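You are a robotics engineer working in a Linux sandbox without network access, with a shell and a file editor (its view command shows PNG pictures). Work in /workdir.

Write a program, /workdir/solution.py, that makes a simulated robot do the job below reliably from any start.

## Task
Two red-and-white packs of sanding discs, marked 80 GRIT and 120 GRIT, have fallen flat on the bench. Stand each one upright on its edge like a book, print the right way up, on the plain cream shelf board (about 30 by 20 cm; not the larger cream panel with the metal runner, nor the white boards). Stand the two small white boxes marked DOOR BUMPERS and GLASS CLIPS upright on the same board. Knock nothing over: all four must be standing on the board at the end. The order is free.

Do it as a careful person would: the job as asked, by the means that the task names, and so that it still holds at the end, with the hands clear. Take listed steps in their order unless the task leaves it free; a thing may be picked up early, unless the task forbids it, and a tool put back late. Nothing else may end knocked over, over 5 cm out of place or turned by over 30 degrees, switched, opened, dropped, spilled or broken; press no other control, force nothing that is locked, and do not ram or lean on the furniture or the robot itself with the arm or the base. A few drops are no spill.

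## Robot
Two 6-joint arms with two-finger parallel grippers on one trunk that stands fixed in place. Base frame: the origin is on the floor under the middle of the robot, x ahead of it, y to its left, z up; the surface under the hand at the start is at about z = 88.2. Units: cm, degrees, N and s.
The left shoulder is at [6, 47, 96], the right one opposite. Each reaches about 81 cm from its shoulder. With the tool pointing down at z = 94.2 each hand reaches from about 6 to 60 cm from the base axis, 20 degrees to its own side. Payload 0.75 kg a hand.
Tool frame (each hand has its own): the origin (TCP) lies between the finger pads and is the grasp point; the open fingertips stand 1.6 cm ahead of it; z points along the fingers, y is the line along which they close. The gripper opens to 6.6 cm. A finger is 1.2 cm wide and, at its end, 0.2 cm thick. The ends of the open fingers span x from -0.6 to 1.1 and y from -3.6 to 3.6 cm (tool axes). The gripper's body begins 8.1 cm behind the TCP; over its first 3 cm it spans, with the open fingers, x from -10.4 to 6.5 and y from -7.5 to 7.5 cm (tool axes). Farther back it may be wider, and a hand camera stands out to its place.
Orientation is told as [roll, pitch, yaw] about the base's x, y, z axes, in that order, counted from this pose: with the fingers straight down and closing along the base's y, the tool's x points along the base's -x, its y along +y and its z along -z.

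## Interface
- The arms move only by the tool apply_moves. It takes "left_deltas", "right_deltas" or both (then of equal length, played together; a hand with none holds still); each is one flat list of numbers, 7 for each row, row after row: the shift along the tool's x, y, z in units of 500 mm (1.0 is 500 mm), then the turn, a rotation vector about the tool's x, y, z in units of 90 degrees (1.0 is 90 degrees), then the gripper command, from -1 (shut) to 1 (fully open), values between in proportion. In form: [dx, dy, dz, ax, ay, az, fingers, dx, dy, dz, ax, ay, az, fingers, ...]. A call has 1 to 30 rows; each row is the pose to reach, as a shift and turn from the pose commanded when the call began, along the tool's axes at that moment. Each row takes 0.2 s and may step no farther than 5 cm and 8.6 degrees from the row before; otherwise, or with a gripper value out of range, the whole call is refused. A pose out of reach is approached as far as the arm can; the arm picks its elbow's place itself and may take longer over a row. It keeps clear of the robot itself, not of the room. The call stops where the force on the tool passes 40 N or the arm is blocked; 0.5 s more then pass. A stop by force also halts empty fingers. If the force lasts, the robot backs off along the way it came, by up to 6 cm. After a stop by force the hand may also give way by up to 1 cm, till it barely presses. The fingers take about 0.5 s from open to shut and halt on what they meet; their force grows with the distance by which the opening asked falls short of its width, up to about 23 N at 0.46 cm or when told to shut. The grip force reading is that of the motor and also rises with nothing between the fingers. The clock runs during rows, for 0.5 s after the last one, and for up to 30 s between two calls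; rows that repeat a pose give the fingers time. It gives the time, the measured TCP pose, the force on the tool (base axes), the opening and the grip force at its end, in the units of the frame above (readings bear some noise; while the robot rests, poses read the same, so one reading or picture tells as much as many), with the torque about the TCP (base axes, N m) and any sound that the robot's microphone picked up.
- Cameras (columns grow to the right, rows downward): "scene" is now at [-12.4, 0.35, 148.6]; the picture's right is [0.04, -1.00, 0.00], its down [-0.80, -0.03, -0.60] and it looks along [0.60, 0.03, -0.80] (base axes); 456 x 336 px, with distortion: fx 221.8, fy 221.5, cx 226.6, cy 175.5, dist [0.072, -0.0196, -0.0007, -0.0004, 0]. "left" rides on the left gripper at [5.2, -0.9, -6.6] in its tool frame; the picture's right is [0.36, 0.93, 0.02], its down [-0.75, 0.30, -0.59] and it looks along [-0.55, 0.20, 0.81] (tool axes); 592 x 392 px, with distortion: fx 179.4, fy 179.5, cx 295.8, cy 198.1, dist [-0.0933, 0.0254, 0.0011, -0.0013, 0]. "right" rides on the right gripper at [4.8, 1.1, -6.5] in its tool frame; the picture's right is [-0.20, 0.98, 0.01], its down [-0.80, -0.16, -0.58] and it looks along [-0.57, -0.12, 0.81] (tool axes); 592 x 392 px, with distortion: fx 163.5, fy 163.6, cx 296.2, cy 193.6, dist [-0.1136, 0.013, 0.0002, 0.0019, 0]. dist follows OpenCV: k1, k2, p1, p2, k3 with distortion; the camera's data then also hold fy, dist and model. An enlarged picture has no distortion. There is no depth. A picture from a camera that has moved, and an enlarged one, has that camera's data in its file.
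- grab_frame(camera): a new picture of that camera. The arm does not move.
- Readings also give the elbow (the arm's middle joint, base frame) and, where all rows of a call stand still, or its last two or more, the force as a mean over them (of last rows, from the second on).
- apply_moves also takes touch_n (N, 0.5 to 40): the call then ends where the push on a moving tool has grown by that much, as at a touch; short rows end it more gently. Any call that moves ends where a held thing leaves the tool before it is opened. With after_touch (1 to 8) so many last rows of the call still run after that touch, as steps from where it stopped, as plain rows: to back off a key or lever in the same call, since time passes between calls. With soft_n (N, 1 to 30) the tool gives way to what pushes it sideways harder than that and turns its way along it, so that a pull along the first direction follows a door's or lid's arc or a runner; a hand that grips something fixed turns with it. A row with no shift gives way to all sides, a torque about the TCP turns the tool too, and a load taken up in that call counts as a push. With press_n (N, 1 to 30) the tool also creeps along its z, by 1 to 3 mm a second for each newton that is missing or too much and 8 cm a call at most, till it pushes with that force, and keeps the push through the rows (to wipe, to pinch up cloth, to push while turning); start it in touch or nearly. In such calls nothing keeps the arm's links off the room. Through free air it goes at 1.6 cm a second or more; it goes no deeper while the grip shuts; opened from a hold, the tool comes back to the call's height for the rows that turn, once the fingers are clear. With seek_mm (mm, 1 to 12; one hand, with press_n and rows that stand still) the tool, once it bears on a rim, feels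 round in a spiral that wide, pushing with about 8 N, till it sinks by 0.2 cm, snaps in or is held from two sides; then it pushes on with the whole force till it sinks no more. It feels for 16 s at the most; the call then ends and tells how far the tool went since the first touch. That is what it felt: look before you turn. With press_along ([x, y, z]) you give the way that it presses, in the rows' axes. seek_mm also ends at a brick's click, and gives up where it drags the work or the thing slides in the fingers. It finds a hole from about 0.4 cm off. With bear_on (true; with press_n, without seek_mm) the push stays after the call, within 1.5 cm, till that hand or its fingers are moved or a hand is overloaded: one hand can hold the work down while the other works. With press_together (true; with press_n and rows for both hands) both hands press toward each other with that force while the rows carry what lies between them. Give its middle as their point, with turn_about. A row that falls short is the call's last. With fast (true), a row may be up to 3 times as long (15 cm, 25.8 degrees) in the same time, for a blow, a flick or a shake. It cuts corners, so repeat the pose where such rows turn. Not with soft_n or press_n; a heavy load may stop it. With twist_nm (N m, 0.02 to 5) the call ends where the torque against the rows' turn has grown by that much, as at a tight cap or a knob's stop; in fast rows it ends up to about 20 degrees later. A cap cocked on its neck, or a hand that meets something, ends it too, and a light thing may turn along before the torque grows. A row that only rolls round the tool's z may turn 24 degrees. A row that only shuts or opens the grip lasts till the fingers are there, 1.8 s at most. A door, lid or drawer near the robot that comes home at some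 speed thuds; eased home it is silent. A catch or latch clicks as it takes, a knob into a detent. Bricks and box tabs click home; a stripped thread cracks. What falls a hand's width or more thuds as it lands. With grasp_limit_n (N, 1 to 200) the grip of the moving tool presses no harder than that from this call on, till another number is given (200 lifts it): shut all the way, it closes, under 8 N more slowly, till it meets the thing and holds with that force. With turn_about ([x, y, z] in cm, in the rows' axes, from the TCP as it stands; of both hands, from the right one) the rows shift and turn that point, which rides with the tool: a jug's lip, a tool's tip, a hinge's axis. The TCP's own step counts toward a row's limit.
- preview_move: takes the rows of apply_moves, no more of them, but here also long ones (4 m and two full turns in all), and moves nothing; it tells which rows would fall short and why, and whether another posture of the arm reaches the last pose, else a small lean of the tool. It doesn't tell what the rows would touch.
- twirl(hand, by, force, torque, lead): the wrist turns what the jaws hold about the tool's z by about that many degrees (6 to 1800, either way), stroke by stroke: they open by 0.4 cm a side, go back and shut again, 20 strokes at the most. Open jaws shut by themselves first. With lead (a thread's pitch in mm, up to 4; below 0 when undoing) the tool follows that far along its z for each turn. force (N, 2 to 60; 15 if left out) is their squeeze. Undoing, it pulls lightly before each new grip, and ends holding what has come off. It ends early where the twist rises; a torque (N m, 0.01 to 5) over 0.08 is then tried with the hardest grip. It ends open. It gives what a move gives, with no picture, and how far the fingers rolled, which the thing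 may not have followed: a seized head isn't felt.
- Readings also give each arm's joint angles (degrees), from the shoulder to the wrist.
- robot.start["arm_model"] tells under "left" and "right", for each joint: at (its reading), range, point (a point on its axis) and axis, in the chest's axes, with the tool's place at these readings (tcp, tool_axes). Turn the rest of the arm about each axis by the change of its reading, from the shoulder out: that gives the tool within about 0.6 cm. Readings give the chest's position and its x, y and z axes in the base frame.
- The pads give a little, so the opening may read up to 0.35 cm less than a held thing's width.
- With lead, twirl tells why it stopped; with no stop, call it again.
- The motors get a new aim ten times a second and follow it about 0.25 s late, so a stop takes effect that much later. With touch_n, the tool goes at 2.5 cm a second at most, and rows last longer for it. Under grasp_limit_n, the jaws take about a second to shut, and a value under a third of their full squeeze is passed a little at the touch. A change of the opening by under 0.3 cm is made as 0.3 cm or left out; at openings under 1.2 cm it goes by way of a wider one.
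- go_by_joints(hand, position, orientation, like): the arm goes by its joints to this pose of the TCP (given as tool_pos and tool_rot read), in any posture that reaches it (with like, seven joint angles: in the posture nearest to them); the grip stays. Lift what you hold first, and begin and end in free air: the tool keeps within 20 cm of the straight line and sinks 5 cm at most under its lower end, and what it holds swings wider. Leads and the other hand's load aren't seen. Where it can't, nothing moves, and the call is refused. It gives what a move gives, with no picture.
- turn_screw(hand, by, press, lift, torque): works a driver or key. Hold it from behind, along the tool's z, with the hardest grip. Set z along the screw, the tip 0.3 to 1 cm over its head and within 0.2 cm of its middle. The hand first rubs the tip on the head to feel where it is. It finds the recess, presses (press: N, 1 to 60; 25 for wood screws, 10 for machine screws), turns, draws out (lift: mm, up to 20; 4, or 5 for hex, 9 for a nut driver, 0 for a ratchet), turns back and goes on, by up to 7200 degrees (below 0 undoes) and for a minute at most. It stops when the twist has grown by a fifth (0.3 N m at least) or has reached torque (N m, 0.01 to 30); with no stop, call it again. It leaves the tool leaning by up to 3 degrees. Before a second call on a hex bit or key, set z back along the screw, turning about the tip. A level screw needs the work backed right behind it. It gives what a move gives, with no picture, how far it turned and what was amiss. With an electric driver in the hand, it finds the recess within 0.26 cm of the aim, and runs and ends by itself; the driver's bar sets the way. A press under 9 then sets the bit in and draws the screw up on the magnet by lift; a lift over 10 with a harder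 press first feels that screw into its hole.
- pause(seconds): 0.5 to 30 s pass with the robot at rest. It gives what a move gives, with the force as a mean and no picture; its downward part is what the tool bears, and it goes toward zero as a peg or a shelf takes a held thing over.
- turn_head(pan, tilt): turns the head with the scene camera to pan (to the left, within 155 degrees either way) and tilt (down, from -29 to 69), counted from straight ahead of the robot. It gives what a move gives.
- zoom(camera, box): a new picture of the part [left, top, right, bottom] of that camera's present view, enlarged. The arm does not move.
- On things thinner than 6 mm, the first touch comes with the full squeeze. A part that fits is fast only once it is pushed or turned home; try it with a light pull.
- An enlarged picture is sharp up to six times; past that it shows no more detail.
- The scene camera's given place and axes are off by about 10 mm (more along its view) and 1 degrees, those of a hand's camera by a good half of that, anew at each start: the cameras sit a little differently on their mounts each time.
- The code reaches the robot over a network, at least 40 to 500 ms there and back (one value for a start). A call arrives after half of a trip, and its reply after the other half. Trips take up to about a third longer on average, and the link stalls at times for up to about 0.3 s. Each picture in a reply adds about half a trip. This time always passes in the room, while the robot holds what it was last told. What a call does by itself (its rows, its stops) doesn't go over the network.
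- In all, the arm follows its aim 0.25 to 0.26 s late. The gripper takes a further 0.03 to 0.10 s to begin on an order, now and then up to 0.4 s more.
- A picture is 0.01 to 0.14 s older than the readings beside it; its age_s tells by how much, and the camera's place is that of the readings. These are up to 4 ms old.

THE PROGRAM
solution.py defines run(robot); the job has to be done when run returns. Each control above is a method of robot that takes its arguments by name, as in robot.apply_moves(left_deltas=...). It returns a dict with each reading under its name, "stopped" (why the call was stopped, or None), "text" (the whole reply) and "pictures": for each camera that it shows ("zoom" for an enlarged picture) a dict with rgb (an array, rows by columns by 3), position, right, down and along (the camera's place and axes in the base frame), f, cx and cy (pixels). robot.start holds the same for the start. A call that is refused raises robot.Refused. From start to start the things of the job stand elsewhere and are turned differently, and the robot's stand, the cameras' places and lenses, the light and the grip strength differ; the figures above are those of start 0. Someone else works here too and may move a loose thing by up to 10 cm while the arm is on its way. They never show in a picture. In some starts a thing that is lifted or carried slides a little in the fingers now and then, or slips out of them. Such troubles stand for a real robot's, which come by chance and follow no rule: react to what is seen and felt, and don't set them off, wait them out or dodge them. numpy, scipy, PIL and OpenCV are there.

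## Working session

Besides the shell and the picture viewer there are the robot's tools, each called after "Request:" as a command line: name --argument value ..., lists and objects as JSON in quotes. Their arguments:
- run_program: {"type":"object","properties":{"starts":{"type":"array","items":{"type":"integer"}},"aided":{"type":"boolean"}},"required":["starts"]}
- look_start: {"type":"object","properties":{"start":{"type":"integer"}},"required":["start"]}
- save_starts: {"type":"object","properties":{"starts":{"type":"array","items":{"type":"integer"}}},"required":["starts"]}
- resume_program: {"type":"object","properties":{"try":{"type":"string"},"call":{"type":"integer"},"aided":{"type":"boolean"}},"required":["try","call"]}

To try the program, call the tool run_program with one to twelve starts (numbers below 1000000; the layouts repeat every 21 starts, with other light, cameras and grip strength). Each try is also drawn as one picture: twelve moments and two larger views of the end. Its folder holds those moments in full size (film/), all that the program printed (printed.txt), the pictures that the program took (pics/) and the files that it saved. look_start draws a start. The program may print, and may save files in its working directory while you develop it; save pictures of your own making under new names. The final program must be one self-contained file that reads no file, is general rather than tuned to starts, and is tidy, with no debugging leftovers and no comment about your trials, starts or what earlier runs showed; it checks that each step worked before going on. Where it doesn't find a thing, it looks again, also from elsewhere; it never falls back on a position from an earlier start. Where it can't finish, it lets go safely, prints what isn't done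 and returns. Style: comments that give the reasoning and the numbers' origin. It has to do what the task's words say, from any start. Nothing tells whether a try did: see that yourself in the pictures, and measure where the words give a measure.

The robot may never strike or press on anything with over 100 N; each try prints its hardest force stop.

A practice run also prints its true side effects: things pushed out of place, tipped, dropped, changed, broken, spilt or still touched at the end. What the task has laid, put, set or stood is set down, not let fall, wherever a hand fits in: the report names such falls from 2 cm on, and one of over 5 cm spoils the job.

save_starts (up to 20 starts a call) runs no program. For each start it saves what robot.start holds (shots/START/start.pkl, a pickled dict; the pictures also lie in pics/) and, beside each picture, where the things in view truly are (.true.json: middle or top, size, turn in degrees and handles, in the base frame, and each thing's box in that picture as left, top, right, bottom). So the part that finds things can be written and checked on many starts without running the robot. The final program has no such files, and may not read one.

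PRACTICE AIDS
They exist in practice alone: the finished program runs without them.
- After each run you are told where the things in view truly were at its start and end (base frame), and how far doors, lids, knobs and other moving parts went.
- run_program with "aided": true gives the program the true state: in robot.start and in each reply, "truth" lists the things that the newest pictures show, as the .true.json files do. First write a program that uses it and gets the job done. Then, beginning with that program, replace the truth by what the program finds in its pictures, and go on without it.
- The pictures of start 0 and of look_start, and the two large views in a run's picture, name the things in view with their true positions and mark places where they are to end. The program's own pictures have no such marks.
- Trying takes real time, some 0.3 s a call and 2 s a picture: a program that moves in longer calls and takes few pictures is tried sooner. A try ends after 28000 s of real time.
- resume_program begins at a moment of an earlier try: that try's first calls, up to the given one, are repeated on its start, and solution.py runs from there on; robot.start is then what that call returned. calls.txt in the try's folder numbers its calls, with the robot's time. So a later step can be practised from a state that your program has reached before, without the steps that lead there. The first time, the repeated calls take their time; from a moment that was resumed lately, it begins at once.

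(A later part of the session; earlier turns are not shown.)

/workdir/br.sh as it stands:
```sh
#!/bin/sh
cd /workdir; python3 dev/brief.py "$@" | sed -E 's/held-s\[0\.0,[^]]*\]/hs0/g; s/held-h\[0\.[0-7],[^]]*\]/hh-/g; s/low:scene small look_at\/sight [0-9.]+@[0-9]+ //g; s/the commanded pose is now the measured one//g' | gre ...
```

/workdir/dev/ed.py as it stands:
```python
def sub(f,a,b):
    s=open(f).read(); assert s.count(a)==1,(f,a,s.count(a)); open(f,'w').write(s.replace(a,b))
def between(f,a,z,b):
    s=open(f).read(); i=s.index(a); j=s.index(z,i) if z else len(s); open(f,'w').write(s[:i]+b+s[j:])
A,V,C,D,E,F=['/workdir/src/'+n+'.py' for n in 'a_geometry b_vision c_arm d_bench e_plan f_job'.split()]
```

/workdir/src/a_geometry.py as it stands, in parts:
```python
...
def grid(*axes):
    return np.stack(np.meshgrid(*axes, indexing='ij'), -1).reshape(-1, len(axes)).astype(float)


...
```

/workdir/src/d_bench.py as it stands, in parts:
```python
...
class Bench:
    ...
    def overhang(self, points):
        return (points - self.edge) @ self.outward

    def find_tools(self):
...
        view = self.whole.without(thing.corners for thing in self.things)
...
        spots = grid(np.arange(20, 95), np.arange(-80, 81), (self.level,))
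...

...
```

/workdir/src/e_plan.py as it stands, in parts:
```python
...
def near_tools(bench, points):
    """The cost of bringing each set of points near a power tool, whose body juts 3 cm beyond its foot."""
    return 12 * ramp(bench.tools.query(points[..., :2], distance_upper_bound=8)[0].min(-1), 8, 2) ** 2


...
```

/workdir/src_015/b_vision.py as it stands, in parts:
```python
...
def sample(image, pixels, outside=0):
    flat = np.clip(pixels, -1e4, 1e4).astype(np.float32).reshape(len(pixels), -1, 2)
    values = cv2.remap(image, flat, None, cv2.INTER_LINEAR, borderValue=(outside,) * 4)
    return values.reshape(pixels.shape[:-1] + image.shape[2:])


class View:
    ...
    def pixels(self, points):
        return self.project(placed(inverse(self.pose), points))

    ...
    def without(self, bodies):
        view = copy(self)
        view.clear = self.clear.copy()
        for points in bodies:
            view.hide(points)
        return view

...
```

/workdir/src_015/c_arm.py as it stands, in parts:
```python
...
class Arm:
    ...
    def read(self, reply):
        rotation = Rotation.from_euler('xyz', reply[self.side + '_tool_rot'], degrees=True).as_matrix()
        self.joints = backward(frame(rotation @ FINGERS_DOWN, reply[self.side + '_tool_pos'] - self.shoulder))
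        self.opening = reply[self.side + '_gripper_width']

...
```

View /workdir/v/p.png

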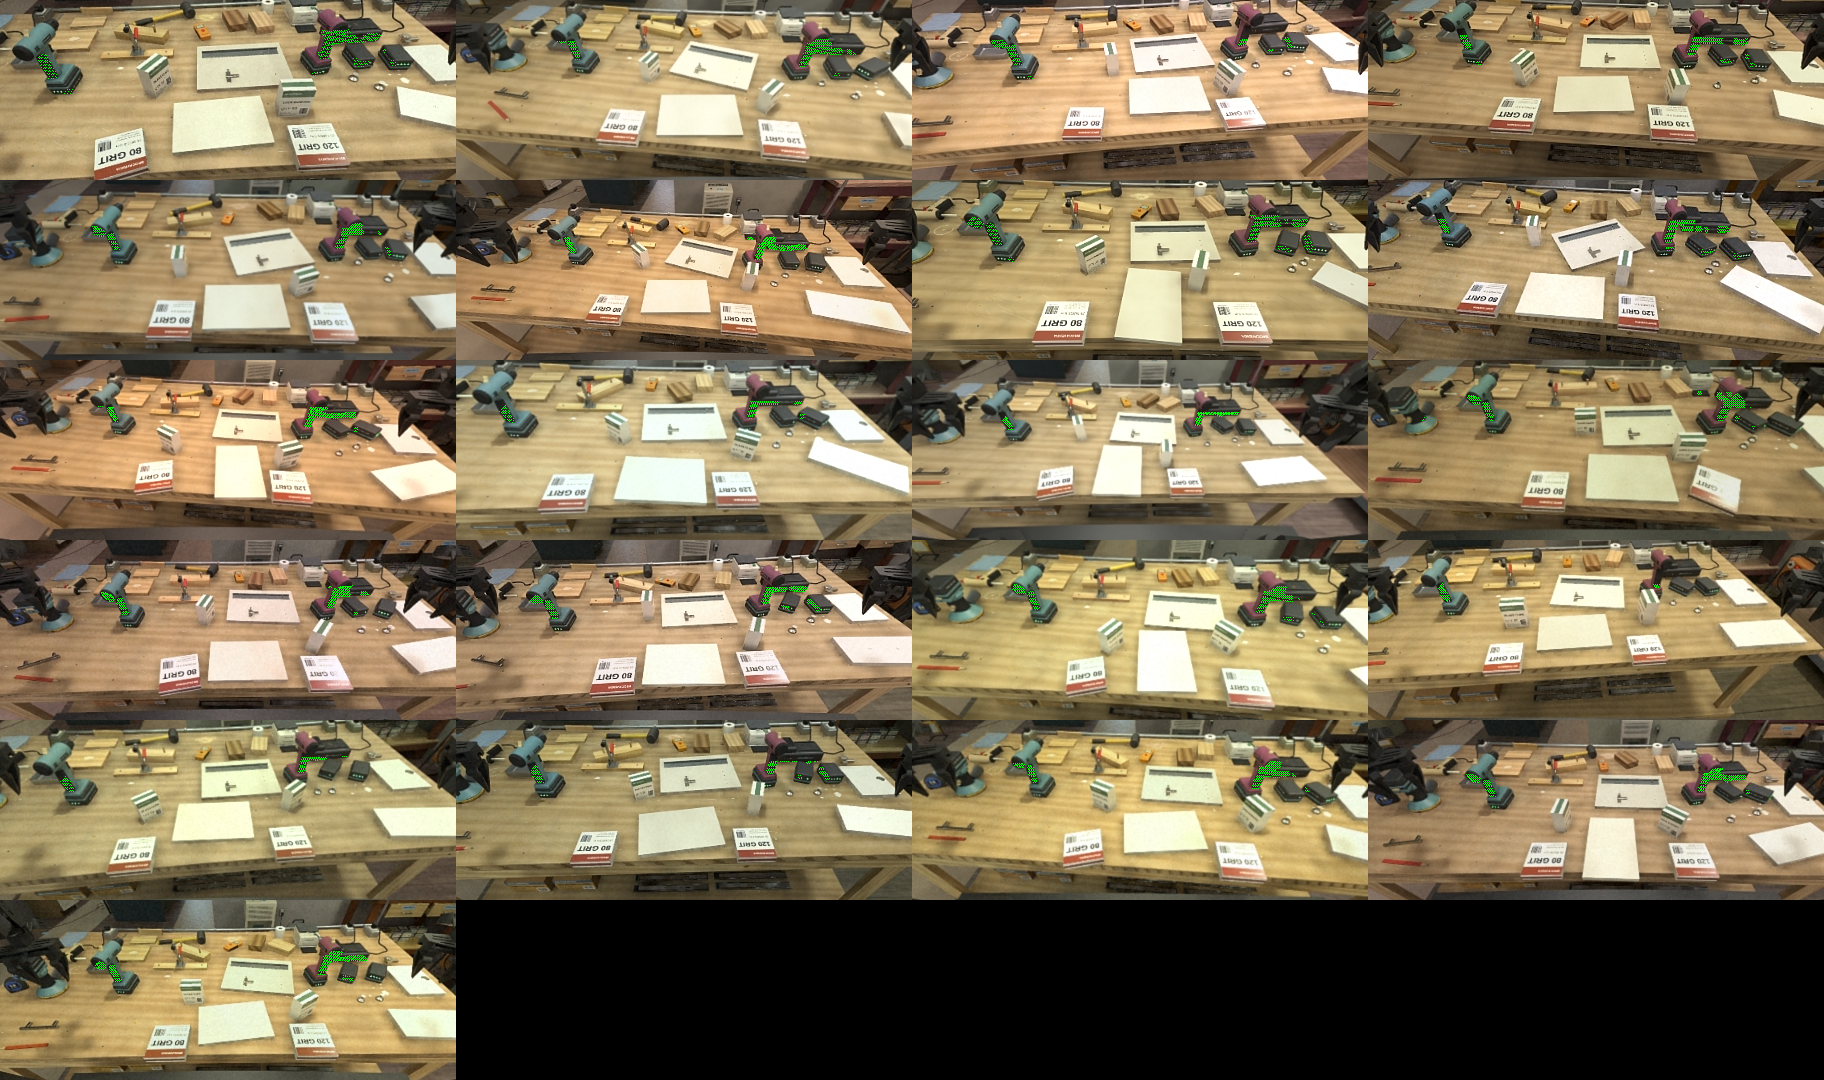

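```bash
cd /workdir && cat > /tmp/e7.py <<'EOF'
exec(open('/workdir/dev/ed.py').read())
between(D,'    def find_tools','    def at_rest','''    def find_tools(self):
        """The spots of the bench that show dark, as the power tools' feet do. Shadows are lighter."""
        view = self.whole.without(thing.corners for thing in self.things)
        dark = (cv2.medianBlur(view.light, 5) < -1.15) * view.clear
        spots = grid(np.arange(20, 95), np.arange(-80, 81), (self.level,))
        self.tools = cKDTree(spots[(sample(dark, view.pixels(spots)) > 0.5) & (self.overhang(spots) < -8), :2])

''')
EOF
python3 /tmp/e7.py; sed -i "s/mont('v\/p.png',ims,4,1)/mont('v\/p.png',ims[::2],4,1)/" t22.py; python3 t22.py
```

```text
0 935 [3.7, 4.4]; 1 807 [4.1, 3.2]; 2 566 [5.4]; 3 734 [4.8, 3.7]; 4 781 []; 5 886 []; 6 907 [3.8, 3.4]; 7 935 [4.7, 3.1]; 8 859 [4.5, 4.3]; 9 601 [3.6]; 10 548 [4.1, 4.5]; 11 830 [4.4, 3.4]; 12 798 [3.8, 5.0]; 13 771 [4.5, 3.3]; 14 874 []; 15 281 [5.2]; 16 419 [4.6]; 17 498 [5.7]; 18 793 [5.5, 3.7]; 19 884 [4.4, 4.1]; 20 831 [4.5, 3.3]; (2, 0, 3) [inf inf]
```

View /workdir/v/p.png

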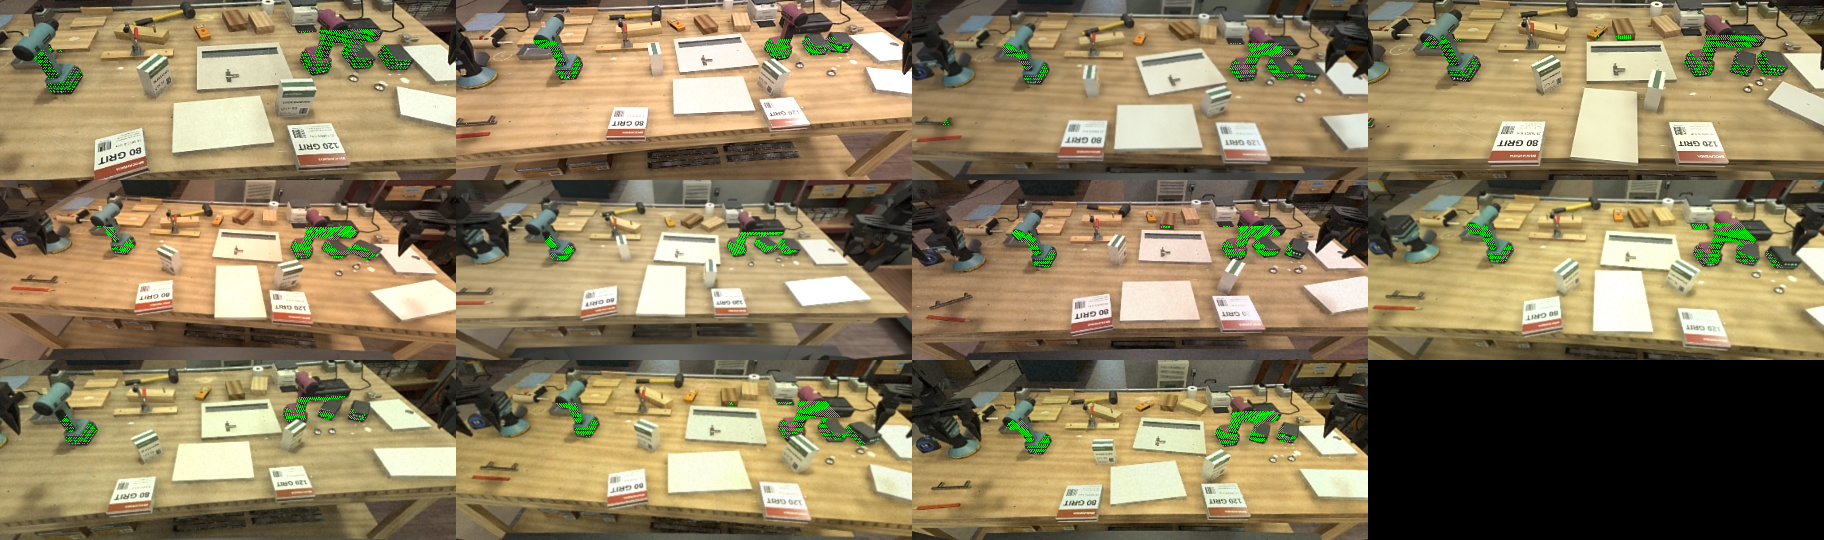

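```bash
cd /workdir && sed -i 's/whose body juts 3 cm beyond its foot/whose body juts 4.5 cm beyond its foot/; s/distance_upper_bound=8)\[0\].min(-1), 8, 2) \*\* 2/distance_upper_bound=10)[0].min(-1), 10, 4) ** 2/' src/e_plan.py; (OMP_NUM_THREADS=1 python3 t11.py v/a.png 0 1 2 3 4 5 6 7 8 9 > /tmp/a.txt 2>&1 ) & OMP_NUM_THREADS=1 python3 t11.py v/b.png 10 11 12 13 14 15 16 17 18 19 20 > /tmp/b.txt 2>&1; wait; cat /tmp/a.txt /tmp/b.txt | grep -v slide | sed -E 's/^(== [0-9]+).*/\1/; s/ spare.*margin/ margin/; s/ t \[.*//' | tr '\n' ' ' | tr -s ' '; ./mk.sh
```

```text
== 0 == 1 == 2 push [ 1.7 -4. 0. ] 7.5 [] == 3 == 4 == 5 push [ 4.2 -4.3 0. ] 4.6 [] pack [ 27.6 -20.5] 30 r slant 28 tip [0. 4.5] pitch 26 cost 4.3 margin 1.2 == 6 == 7 small [75.9 24.5] 12 l slant 70 tip [-1.4 1.3] pitch 90 cost 3.7 margin 2.0 == 8 push [ 3.9 -1.7 0. ] 3.6 [] == 9 push [ 4.8 -3.3 0. ] 4.7 [] == 10 == 11 push [ 4.2 -0.5 0. ] 7.3 [] small [63. 3.] 13 l slant 70 tip [-1.4 1.3] pitch 90 cost 4.0 margin 2.7 pack [ 28.3 -41.2] 8 r slant 0 tip [-1.3 4.6] pitch 26 cost 4.1 margin 2.8 pack [26.9 15.1] 30 r slant -28 tip [1.3 3.8] pitch 26 cost 3.8 margin 2.8 == 12 == 13 == 14 == 15 pack [ 41.6 -22.9] 30 l slant 42 tip [-3.6 3.4] pitch 12 cost 6.2 margin 1.4 == 16 == 17 == 18 push [ 5.5 -2.9 0. ] 6.5 [] == 19 == 20 
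```

Request:
run_program --starts '[63,65,68,70,74,75,78,81,83]'

```text
start 63: the program ran to its end; ended at 331 s after 209 calls; force stops 0; side effects: none; picture: runs/016_start63/film.png
truly, at the start (base frame, cm): sanding disc pack middle [27.4, 27.3, 89.8], turned -73.0 degrees; adjustable shelf middle [38.8, -1.0, 89.1], turned 95.0 degrees; sanding disc pack middle [28.4, -27.9, 89.8], turned -88.0 degrees; hardware kit box middle [43.8, -24.6, 94.1], turned -91.0 degrees; hardware kit box middle [57.2, 21.5, 94.1], turned -32.0 degrees; hinge mounting plate middle [60.5, -5.6, 90.3], slid to -0.0 (shut 0.0, open 1.2)
truly, at the end (base frame, cm): 
truly, parts that move: hinge mounting plate slides from 0 (shut) to 12 (open) mm: -0 at the start, -0 to -0 on the way, -0 at the end; toggle clamp lever turns from 0 (shut) to 80 (open) degrees: 80 at the start, 80 to 80 on the way, 80 at the end; cordless drill direction switch turns from -25 (shut) to 25 (open) degrees: -25 at the start, -25 to -25 on the way, -25 at the end; impact driver direction switch turns from -25 (shut) to 25 (open) degrees: -25 at the start, -25 to -25 on the way, -25 at the end; front hinge plate screw slides from 0 (shut) to 12 (open) mm: 0 at the start, 0 to 0 on the way, 0 at the end; drawer runner rail slides from 0 (shut) to 12 (open) mm: -0 at the start, -0 to -0 on the way, -0 at the end; right dowel slides from 0 (shut) to 14 (open) mm: -0 at the start, -0 to -0 on the way, -0 at the end; left runner screw slides from 0 (shut) to 12 (open) mm: 12 at the start, 12 to 12 on the way, 12 at the end
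Done: both packs and both boxes stand upright on the board.

start 65: the program ran to its end; ended at 268 s after 206 calls; force stops 0; side effects: none; picture: runs/016_start65/film.png
truly, at the start (base frame, cm): sanding disc pack middle [36.6, 20.0, 89.5], turned -89.0 degrees; adjustable shelf middle [51.8, -9.9, 89.0], turned -86.0 degrees; sanding disc pack middle [41.6, -34.6, 89.5], turned -84.0 degrees; hardware kit box middle [56.9, -33.8, 93.6], turned -155.0 degrees; hardware kit box middle [69.5, 13.5, 93.6], turned 13.0 degrees
truly, at the end (base frame, cm): sanding disc pack middle [44.1, -6.7, 96.4], turned -85.0 degrees; adjustable shelf middle [51.8, -9.9, 89.0], turned -86.0 degrees; sanding disc pack middle [52.6, -20.8, 96.4], turned 3.0 degrees; hardware kit box middle [54.5, -12.0, 95.4], turned -176.0 degrees; hardware kit box middle [53.8, -0.5, 95.4], turned 4.0 degrees; carpenter pencil middle [32.3, 72.0, 88.4], turned 96.0 degrees; cordless drill direction switch middle [64.3, 50.5, 111.2], turned to -25.0 degrees (shut -25.0, open 25.0); bar pull middle [38.3, 72.7, 88.6], turned -84.0 degrees; cordless drill middle [71.4, 50.8, 101.7], turned 2.0 degrees; cordless drill trigger middle [68.5, 50.7, 102.9], slid to -0.0 (shut 0.0, open 0.8); battery pack middle [66.9, 50.7, 90.6], turned 2.0 degrees; cabinet knob middle [65.6, -61.5, 89.5], turned -131.0 degrees; battery pack middle [60.0, 85.0, 103.1], turned -164.0 degrees
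truly, parts that move: cordless drill direction switch turns from -25 (shut) to 25 (open) degrees: -25 at the start, -25 to -25 on the way, -25 at the end; hinge mounting plate slides from 0 (shut) to 12 (open) mm: -0 at the start, -0 to -0 on the way, -0 at the end; left runner screw slides from 0 (shut) to 12 (open) mm: 12 at the start, 12 to 12 on the way, 12 at the end; toggle clamp lever turns from 0 (shut) to 80 (open) degrees: 80 at the start, 80 to 80 on the way, 80 at the end; drawer runner rail slides from 0 (shut) to 12 (open) mm: -0 at the start, -0 to -0 on the way, -0 at the end; front hinge plate screw slides from 0 (shut) to 12 (open) mm: 0 at the start, 0 to 0 on the way, 0 at the end; back hinge plate screw slides from 0 (shut) to 12 (open) mm: 0 at the start, 0 to 0 on the way, 0 at the end; cordless drill trigger slides from 0 (shut) to 8 (open) mm: -0 at the start, -0 to -0 on the way, -0 at the end
Done: both packs and both boxes stand upright on the board.

start 68: the program ran to its end; ended at 411 s after 238 calls; force stops 0; side effects: none; picture: runs/016_start68/film.png
truly, at the start (base frame, cm): sanding disc pack middle [34.1, 33.1, 88.7], turned -95.0 degrees; adjustable shelf middle [42.4, 4.7, 88.0], turned -89.0 degrees; sanding disc pack middle [29.6, -20.7, 88.7], turned -95.0 degrees; hardware kit box middle [51.1, -30.0, 92.5], turned 161.0 degrees; hardware kit box middle [67.4, 24.9, 92.5], turned 41.0 degrees
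truly, at the end (base frame, cm): 
truly, parts that move: toggle clamp lever turns from 0 (shut) to 80 (open) degrees: 80 at the start, 80 to 80 on the way, 80 at the end; hinge mounting plate slides from 0 (shut) to 12 (open) mm: -0 at the start, -0 to -0 on the way, -0 at the end; impact driver direction switch turns from -25 (shut) to 25 (open) degrees: -25 at the start, -25 to -25 on the way, -25 at the end; right dowel slides from 0 (shut) to 14 (open) mm: -0 at the start, -0 to -0 on the way, -0 at the end; left dowel slides from 0 (shut) to 14 (open) mm: -0 at the start, -0 to -0 on the way, -0 at the end; drawer runner rail slides from 0 (shut) to 12 (open) mm: -0 at the start, -0 to -0 on the way, -0 at the end; front hinge plate screw slides from 0 (shut) to 12 (open) mm: 0 at the start, 0 to 0 on the way, 0 at the end; back hinge plate screw slides from 0 (shut) to 12 (open) mm: 0 at the start, 0 to 0 on the way, 0 at the end
Trouble with a pack of sanding discs: it has been moved. Looking again.
Done: both packs and both boxes stand upright on the board.

start 70: the program ran to its end; ended at 309 s after 211 calls; force stops 0; side effects: none; picture: runs/016_start70/film.png
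truly, at the start (base frame, cm): sanding disc pack middle [37.7, 36.5, 89.2], turned -96.0 degrees; adjustable shelf middle [40.3, 8.6, 88.5], turned -95.0 degrees; sanding disc pack middle [32.1, -17.2, 89.2], turned -96.0 degrees; hardware kit box middle [75.9, 24.5, 93.0], turned 3.0 degrees; hardware kit box middle [50.2, -14.1, 93.0], turned 167.0 degrees; hinge mounting plate middle [64.3, -3.3, 89.7], slid to -0.0 (shut 0.0, open 1.2)
truly, at the end (base frame, cm): sanding disc pack middle [41.2, 17.9, 96.0], turned 176.0 degrees; adjustable shelf middle [40.3, 8.6, 88.5], turned -95.0 degrees; sanding disc pack middle [32.6, 4.2, 96.0], turned -95.0 degrees; hardware kit box middle [42.7, 8.3, 94.8], turned -5.0 degrees; hardware kit box middle [41.5, -1.3, 94.8], turned 173.0 degrees; slab drawer front middle [40.4, -66.1, 88.6], turned -138.0 degrees; cabinet knob middle [54.2, -50.1, 88.9], turned -47.0 degrees; cabinet knob middle [58.7, -54.5, 88.9], turned -91.0 degrees; impact driver direction switch middle [66.6, -34.2, 110.7], turned to -25.0 degrees (shut -25.0, open 25.0); cordless drill direction switch middle [72.5, 61.1, 110.7], turned to -25.0 degrees (shut -25.0, open 25.0); impact driver middle [71.1, -33.9, 101.2], turned 4.0 degrees; battery pack middle [66.1, -64.8, 90.1], turned 11.0 degrees
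truly, parts that move: hinge mounting plate slides from 0 (shut) to 12 (open) mm: -0 at the start, -0 to -0 on the way, -0 at the end; cordless drill direction switch turns from -25 (shut) to 25 (open) degrees: -25 at the start, -25 to -25 on the way, -25 at the end; impact driver direction switch turns from -25 (shut) to 25 (open) degrees: -25 at the start, -25 to -25 on the way, -25 at the end; left runner screw slides from 0 (shut) to 12 (open) mm: 12 at the start, 12 to 12 on the way, 12 at the end; toggle clamp lever turns from 0 (shut) to 80 (open) degrees: 80 at the start, 80 to 80 on the way, 80 at the end; drawer runner rail slides from 0 (shut) to 12 (open) mm: -0 at the start, -0 to -0 on the way, -0 at the end; right dowel slides from 0 (shut) to 14 (open) mm: -0 at the start, -0 to -0 on the way, -0 at the end; cordless drill trigger slides from 0 (shut) to 8 (open) mm: -0 at the start, -0 to -0 on the way, -0 at the end
Done: both packs and both boxes stand upright on the board.

start 74: the program ran to its end; ended at 306 s after 226 calls; force stops 0; side effects: none; picture: runs/016_start74/film.png
truly, at the start (base frame, cm): sanding disc pack middle [29.0, 15.2, 88.9], turned -93.0 degrees; adjustable shelf middle [35.1, -13.4, 88.4], turned 88.0 degrees; sanding disc pack middle [29.7, -41.1, 88.9], turned -120.0 degrees; hardware kit box middle [45.5, -35.9, 92.8], turned -92.0 degrees; hardware kit box middle [61.8, 2.7, 92.8], turned -87.0 degrees; cordless drill direction switch middle [62.4, 42.4, 110.5], turned to -25.0 degrees (shut -25.0, open 25.0); cordless drill middle [69.5, 41.6, 101.1], turned -7.0 degrees; bar pull middle [40.4, 68.5, 88.0], turned -93.0 degrees; carpenter pencil middle [34.4, 68.8, 87.8], turned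 87.0 degrees; battery pack middle [65.0, 42.1, 90.0], turned -7.0 degrees; battery pack middle [63.9, 77.1, 102.5], turned -173.0 degrees; hinge mounting plate middle [56.9, -17.8, 89.6], slid to -0.0 (shut 0.0, open 1.2); sander switch middle [60.8, 76.7, 94.0], turned to -25.0 degrees (shut -25.0, open 25.0); orbital sander middle [68.2, 77.7, 93.7], turned -173.0 degrees
truly, at the end (base frame, cm): sanding disc pack middle [29.6, -8.2, 96.3], turned -93.0 degrees; adjustable shelf middle [35.1, -13.4, 88.4], turned 88.0 degrees; sanding disc pack middle [33.1, -24.9, 96.3], turned 177.0 degrees; hardware kit box middle [38.6, -17.2, 94.6], turned -2.0 degrees; hardware kit box middle [38.9, -6.2, 94.6], turned -93.0 degrees; impact driver direction switch middle [61.4, -53.0, 110.5], turned to -25.0 degrees (shut -25.0, open 25.0); carpenter pencil middle [34.4, 68.8, 87.8], turned 87.0 degrees; bar pull middle [40.4, 68.5, 88.0], turned -93.0 degrees; cordless drill direction switch middle [62.4, 42.4, 110.5], turned to -25.0 degrees (shut -25.0, open 25.0); impact driver middle [66.0, -52.5, 101.1], turned 7.0 degrees; cabinet knob middle [51.0, -61.9, 88.8], turned -39.0 degrees; cordless drill middle [69.5, 41.6, 101.1], turned -7.0 degrees; cabinet knob middle [54.9, -67.3, 88.8], turned -36.0 degrees; battery pack middle [64.0, -52.7, 90.0], turned 7.0 degrees; battery pack middle [63.9, 77.1, 102.5], turned -173.0 degrees; sander switch middle [60.8, 76.7, 94.0], turned to -25.0 degrees (shut -25.0, open 25.0)
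truly, parts that move: cordless drill direction switch turns from -25 (shut) to 25 (open) degrees: -25 at the start, -25 to -25 on the way, -25 at the end; hinge mounting plate slides from 0 (shut) to 12 (open) mm: -0 at the start, -0 to -0 on the way, -0 at the end; sander switch turns from -25 (shut) to 25 (open) degrees: -25 at the start, -25 to -25 on the way, -25 at the end; impact driver trigger slides from 0 (shut) to 8 (open) mm: -0 at the start, -0 to -0 on the way, -0 at the end; impact driver direction switch turns from -25 (shut) to 25 (open) degrees: -25 at the start, -25 to -25 on the way, -25 at the end; cordless drill trigger slides from 0 (shut) to 8 (open) mm: -0 at the start, -0 to -0 on the way, -0 at the end; drawer runner rail slides from 0 (shut) to 12 (open) mm: -0 at the start, -0 to -0 on the way, -0 at the end; toggle clamp lever turns from 0 (shut) to 80 (open) degrees: 80 at the start, 80 to 80 on the way, 80 at the end
Done: both packs and both boxes stand upright on the board.

start 75: the program ran to its end; ended at 385 s after 231 calls; force stops 0; side effects: none; picture: runs/016_start75/film.png
truly, at the start (base frame, cm): sanding disc pack middle [29.6, 18.1, 89.3], turned -80.0 degrees; adjustable shelf middle [36.2, -7.6, 88.7], turned 91.0 degrees; sanding disc pack middle [29.3, -36.8, 89.3], turned -90.0 degrees; hardware kit box middle [44.6, -38.3, 93.5], turned -38.0 degrees; hardware kit box middle [63.5, 10.7, 93.5], turned -19.0 degrees; impact driver direction switch middle [64.6, -48.8, 110.9], turned to -25.0 degrees (shut -25.0, open 25.0); hinge mounting plate middle [66.0, -12.9, 89.9], slid to -0.0 (shut 0.0, open 1.2); impact driver middle [69.1, -48.0, 101.5], turned 10.0 degrees; impact driver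 trigger middle [68.7, -48.1, 102.6], slid to -0.0 (shut 0.0, open 0.8)
truly, at the end (base frame, cm): sanding disc pack middle [35.8, 3.4, 97.1], turned 1.0 degrees; adjustable shelf middle [36.2, -7.6, 88.7], turned 91.0 degrees; sanding disc pack middle [36.5, -18.5, 97.1], turned 0.0 degrees; hardware kit box middle [30.3, -7.6, 95.3], turned 91.0 degrees; hardware kit box middle [40.1, -7.4, 95.3], turned -90.0 degrees; cordless drill direction switch middle [59.9, 46.5, 110.9], turned to -25.0 degrees (shut -25.0, open 25.0); carpenter pencil middle [29.0, 71.7, 88.2], turned -97.0 degrees; impact driver direction switch middle [64.6, -48.8, 110.9], turned to -25.0 degrees (shut -25.0, open 25.0); cordless drill middle [67.0, 46.1, 101.5], turned -4.0 degrees; bar pull middle [37.7, 75.2, 88.4], turned -63.0 degrees; cabinet knob middle [53.6, -62.8, 89.3], turned -70.0 degrees; impact driver middle [69.1, -48.0, 101.5], turned 10.0 degrees; cabinet knob middle [53.3, -74.1, 89.3], turned -87.0 degrees; battery pack middle [62.5, 46.4, 90.3], turned -4.0 degrees; battery pack middle [59.3, 81.2, 102.8], turned -170.0 degrees; slab drawer front middle [38.8, -85.5, 88.8], turned -79.0 degrees
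truly, parts that move: impact driver direction switch turns from -25 (shut) to 25 (open) degrees: -25 at the start, -25 to -25 on the way, -25 at the end; hinge mounting plate slides from 0 (shut) to 12 (open) mm: -0 at the start, -0 to -0 on the way, -0 at the end; impact driver trigger slides from 0 (shut) to 8 (open) mm: -0 at the start, -0 to -0 on the way, -0 at the end; cordless drill direction switch turns from -25 (shut) to 25 (open) degrees: -25 at the start, -25 to -25 on the way, -25 at the end; cordless drill trigger slides from 0 (shut) to 8 (open) mm: -0 at the start, -0 to -0 on the way, -0 at the end; toggle clamp lever turns from 0 (shut) to 80 (open) degrees: 80 at the start, 80 to 80 on the way, 80 at the end; left runner screw slides from 0 (shut) to 12 (open) mm: 12 at the start, 12 to 12 on the way, 12 at the end; front hinge plate screw slides from 0 (shut) to 12 (open) mm: 0 at the start, 0 to 0 on the way, 0 at the end
Trouble with a pack of sanding discs: it has been moved. Looking again.
Done: both packs and both boxes stand upright on the board.

start 78: the program ran to its end; ended at 1536 s after 649 calls; force stops 0; side effects: none; picture: runs/016_start78/film.png
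truly, at the start (base frame, cm): sanding disc pack middle [38.7, 31.1, 88.7], turned -85.0 degrees; adjustable shelf middle [54.0, 5.9, 88.2], turned -85.0 degrees; sanding disc pack middle [43.5, -22.7, 88.7], turned -85.0 degrees; hardware kit box middle [64.7, -26.5, 93.3], turned 5.0 degrees; hardware kit box middle [60.5, 31.1, 93.3], turned -83.0 degrees
truly, at the end (base frame, cm): sanding disc pack middle [47.2, 11.2, 95.7], turned 95.0 degrees; adjustable shelf middle [54.0, 5.8, 88.2], turned -85.0 degrees; sanding disc pack middle [53.0, 0.8, 95.5], turned 104.0 degrees; hardware kit box middle [58.8, -4.4, 95.1], turned 6.0 degrees; hardware kit box middle [56.1, 10.5, 95.1], turned -83.0 degrees; slab drawer front middle [53.2, -72.9, 88.3], turned -85.0 degrees; cordless drill middle [75.2, 62.0, 101.0], turned 1.0 degrees; carpenter pencil middle [36.6, 84.1, 87.7], turned 95.0 degrees; bar pull middle [42.6, 84.6, 87.8], turned -85.0 degrees
truly, parts that move: cordless drill direction switch turns from -25 (shut) to 25 (open) degrees: -25 at the start, -25 to -25 on the way, -25 at the end; cordless drill trigger slides from 0 (shut) to 8 (open) mm: -0 at the start, -0 to -0 on the way, -0 at the end; impact driver direction switch turns from -25 (shut) to 25 (open) degrees: -25 at the start, -25 to -25 on the way, -25 at the end; right runner screw slides from 0 (shut) to 12 (open) mm: 0 at the start, 0 to 0 on the way, 0 at the end; hinge mounting plate slides from 0 (shut) to 12 (open) mm: -0 at the start, -0 to -0 on the way, -0 at the end; front hinge plate screw slides from 0 (shut) to 12 (open) mm: 0 at the start, 0 to 0 on the way, 0 at the end; back hinge plate screw slides from 0 (shut) to 12 (open) mm: 0 at the start, 0 to 0 on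 the way, 0 at the end; drawer runner rail slides from 0 (shut) to 12 (open) mm: -0 at the start, -0 to -0 on the way, -0 at the end
Not done: a pack of sanding discs is not standing on the board.

start 81: the program ran to its end; ended at 357 s after 252 calls; force stops 0; side effects: none; picture: runs/016_start81/film.png
truly, at the start (base frame, cm): sanding disc pack middle [31.4, 20.5, 90.4], turned -78.0 degrees; adjustable shelf middle [40.4, -8.5, 89.8], turned 94.0 degrees; sanding disc pack middle [26.4, -32.9, 90.4], turned -94.0 degrees; hardware kit box middle [45.4, -43.7, 94.4], turned 23.0 degrees; hardware kit box middle [56.3, 15.9, 94.4], turned -121.0 degrees; hinge mounting plate middle [64.1, -13.6, 91.0], slid to -0.0 (shut 0.0, open 1.2); impact driver direction switch middle [61.7, -48.7, 111.9], turned to -25.0 degrees (shut -25.0, open 25.0); impact driver middle [66.2, -48.2, 102.5], turned 6.0 degrees
truly, at the end (base frame, cm): sanding disc pack middle [38.1, 3.3, 97.5], turned 4.0 degrees; adjustable shelf middle [40.4, -8.5, 89.8], turned 94.0 degrees; sanding disc pack middle [40.8, -19.1, 97.5], turned 4.0 degrees; hardware kit box middle [45.2, -8.0, 96.2], turned 94.0 degrees; hardware kit box middle [35.6, -8.9, 96.2], turned 95.0 degrees; impact driver direction switch middle [61.7, -48.7, 111.9], turned to -25.0 degrees (shut -25.0, open 25.0); cabinet knob middle [46.6, -58.6, 90.2], turned -132.0 degrees; cordless drill direction switch middle [64.3, 46.8, 111.9], turned to -25.0 degrees (shut -25.0, open 25.0); carpenter pencil middle [36.7, 73.6, 89.2], turned 86.0 degrees; impact driver middle [66.2, -48.2, 102.5], turned 6.0 degrees; bar pull middle [42.6, 73.2, 89.4], turned -94.0 degrees; cordless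 drill middle [71.3, 45.8, 102.5], turned -8.0 degrees; cabinet knob middle [52.6, -73.8, 90.2], turned -147.0 degrees; slab drawer front middle [32.0, -83.0, 89.8], turned -112.0 degrees; battery pack middle [64.3, -48.4, 91.4], turned 6.0 degrees; battery pack middle [64.0, -66.6, 91.4], turned 1.0 degrees
truly, parts that move: hinge mounting plate slides from 0 (shut) to 12 (open) mm: -0 at the start, -0 to -0 on the way, -0 at the end; impact driver direction switch turns from -25 (shut) to 25 (open) degrees: -25 at the start, -25 to -25 on the way, -25 at the end; cordless drill direction switch turns from -25 (shut) to 25 (open) degrees: -25 at the start, -25 to -25 on the way, -25 at the end; impact driver trigger slides from 0 (shut) to 8 (open) mm: -0 at the start, -0 to -0 on the way, -0 at the end; cordless drill trigger slides from 0 (shut) to 8 (open) mm: -0 at the start, -0 to -0 on the way, -0 at the end; toggle clamp lever turns from 0 (shut) to 80 (open) degrees: 80 at the start, 80 to 80 on the way, 80 at the end; front hinge plate screw slides from 0 (shut) to 12 (open) mm: 0 at the start, 0 to 0 on the way, 0 at the end; right dowel slides from 0 (shut) to 14 (open) mm: -0 at the start, -0 to -0 on the way, -0 at the end
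Done: both packs and both boxes stand upright on the board.

start 83: the program ran to its end; ended at 305 s after 210 calls; force stops 0; side effects: none; picture: runs/016_start83/film.png
truly, at the start (base frame, cm): sanding disc pack middle [26.3, 26.1, 89.9], turned -89.0 degrees; adjustable shelf middle [37.0, 1.5, 89.2], turned -83.0 degrees; sanding disc pack middle [26.9, -27.9, 89.9], turned -89.0 degrees; hardware kit box middle [41.6, -27.4, 93.7], turned -57.0 degrees; hardware kit box middle [51.0, 20.4, 93.7], turned -88.0 degrees; hinge mounting plate middle [62.3, -5.3, 90.4], slid to -0.0 (shut 0.0, open 1.2)
truly, at the end (base frame, cm): sanding disc pack middle [35.2, 12.2, 97.4], turned 8.0 degrees; adjustable shelf middle [37.0, 1.5, 89.2], turned -83.0 degrees; sanding disc pack middle [38.2, -9.3, 97.4], turned 6.0 degrees; hardware kit box middle [31.0, 0.9, 95.5], turned -83.0 degrees; hardware kit box middle [40.3, 2.1, 95.5], turned -83.0 degrees; cordless drill direction switch middle [57.8, 55.1, 111.4], turned to -25.0 degrees (shut -25.0, open 25.0); cordless drill middle [64.9, 54.7, 101.9], turned -3.0 degrees; cabinet knob middle [49.9, -56.7, 89.7], turned -113.0 degrees; cordless drill trigger middle [62.0, 54.8, 103.1], slid to -0.0 (shut 0.0, open 0.8); impact driver direction switch middle [62.9, -40.3, 111.4], turned to -25.0 degrees (shut -25.0, open 25.0); cabinet knob middle [50.6, -64.9, 89.7], turned -95.0 degrees; slab drawer front middle [35.3, -78.3, 89.3], turned -92.0 degrees; impact driver middle [67.4, -39.4, 101.9], turned 11.0 degrees; carpenter pencil middle [25.9, 79.6, 88.7], turned 96.0 degrees; battery pack middle [60.4, 54.9, 90.8], turned -3.0 degrees; bar pull middle [35.9, 80.6, 88.9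], turned -86.0 degrees
truly, parts that move: hinge mounting plate slides from 0 (shut) to 12 (open) mm: -0 at the start, -0 to -0 on the way, -0 at the end; cordless drill direction switch turns from -25 (shut) to 25 (open) degrees: -25 at the start, -25 to -25 on the way, -25 at the end; impact driver trigger slides from 0 (shut) to 8 (open) mm: -0 at the start, -0 to -0 on the way, -0 at the end; impact driver direction switch turns from -25 (shut) to 25 (open) degrees: -25 at the start, -25 to -25 on the way, -25 at the end; cordless drill trigger slides from 0 (shut) to 8 (open) mm: -0 at the start, -0 to -0 on the way, -0 at the end; toggle clamp lever turns from 0 (shut) to 80 (open) degrees: 80 at the start, 80 to 80 on the way, 80 at the end; right dowel slides from 0 (shut) to 14 (open) mm: -0 at the start, -0 to -0 on the way, -0 at the end; front hinge plate screw slides from 0 (shut) to 12 (open) mm: 0 at the start, 0 to 0 on the way, 0 at the end
Done: both packs and both boxes stand upright on the board.
```

```bash
cd /workdir && ls runs | tail -15 && ./br.sh runs/016_start78 | head -80; cat lg.sh; wc -l src/*.py
```

```text
015_start56
015_start58
015_start59
015_start60
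015_start61
015_start62
016_start63
016_start65
016_start68
016_start70
016_start74
016_start75
016_start78
016_start81
016_start83
== 016_start78 | small:r,-70,c2.4@12 hh-@28 held-s[0.9,-0.2,0.1,-2.8,-0.7,0.5,-0.6]@29 replan held-h[0.8,0.5,-0.1,1.4,0.0,-0.7,0.0]@33 hs0@34 push@51 | small:l,56,c1.5@68 hh-@88 held-s[0.5,-0.2,2.1,-2.6,3.1,-0.2,0.3]@89 slide@107 | pack:r,7,c1.1@125 | pack:r,14,c0.3@164 low:scene pack look_at/sight 0.00@167 | pack:r,14,c0.3@199 low:scene pack look_at/sight 0.00@202 | pack:r,14,c0.3@233 low:scene pack look_at/sight 0.00@236 | pack:r,14,c0.4@268 low:scene pack look_at/sight 0.00@271 held-h[0.8,0.2,0.2,-2.4,0.1,2.9,-0.7]@283 hs0@284 replan | pack:r,14,c0.3@306 low:scene pack look_at/sight 0.41@309 held-h[0.8,-0.1,0.1,-2.8,-0.1,1.0,-0.3]@321 hs0@322 replan hh-@326 held-s[0.6,1.0,0.1,1.5,1.7,-10.9,-0.6]@327 | pack:r,7,c0.1@344 low:scene pack look_at/sight 0.00@347 | pack:r,28,c0.6@381 | pack:r,14,c0.3@417 low:scene pack look_at/sight 0.00@420 | pack:r,14,c0.3@452 low:scene pack look_at/sight 0.00@455 | pack:r,14,c0.3@487 low:scene pack look_at/sight 0.00@490 | pack:r,14,c0.3@521 low:scene pack look_at/sight 0.00@524 | pack:r,14,c0.3@555 low:scene pack look_at/sight 0.00@558 held-h[0.8,-0.
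    Not done: a pack of sanding discs is not standing on the board.
#!/bin/sh
# lg.sh 012_9 from to [pattern]
awk -v a=$2 -v b=$3 '{ if (match($0,/^\[[0-9]+\]/)) k=substr($0,2,RLENGTH-2)+0; if (k>=a && k<=b) print }' /workdir/runs/$(echo $1 | sed s/_/_start/)/log.txt | grep -E "${4:-.}" | tr -s ' ' | cut -c1-150 | head -40
  145 src/a_geometry.py
  356 src/b_vision.py
  269 src/c_arm.py
  259 src/d_bench.py
  324 src/e_plan.py
  227 src/f_job.py
 1580 total
```

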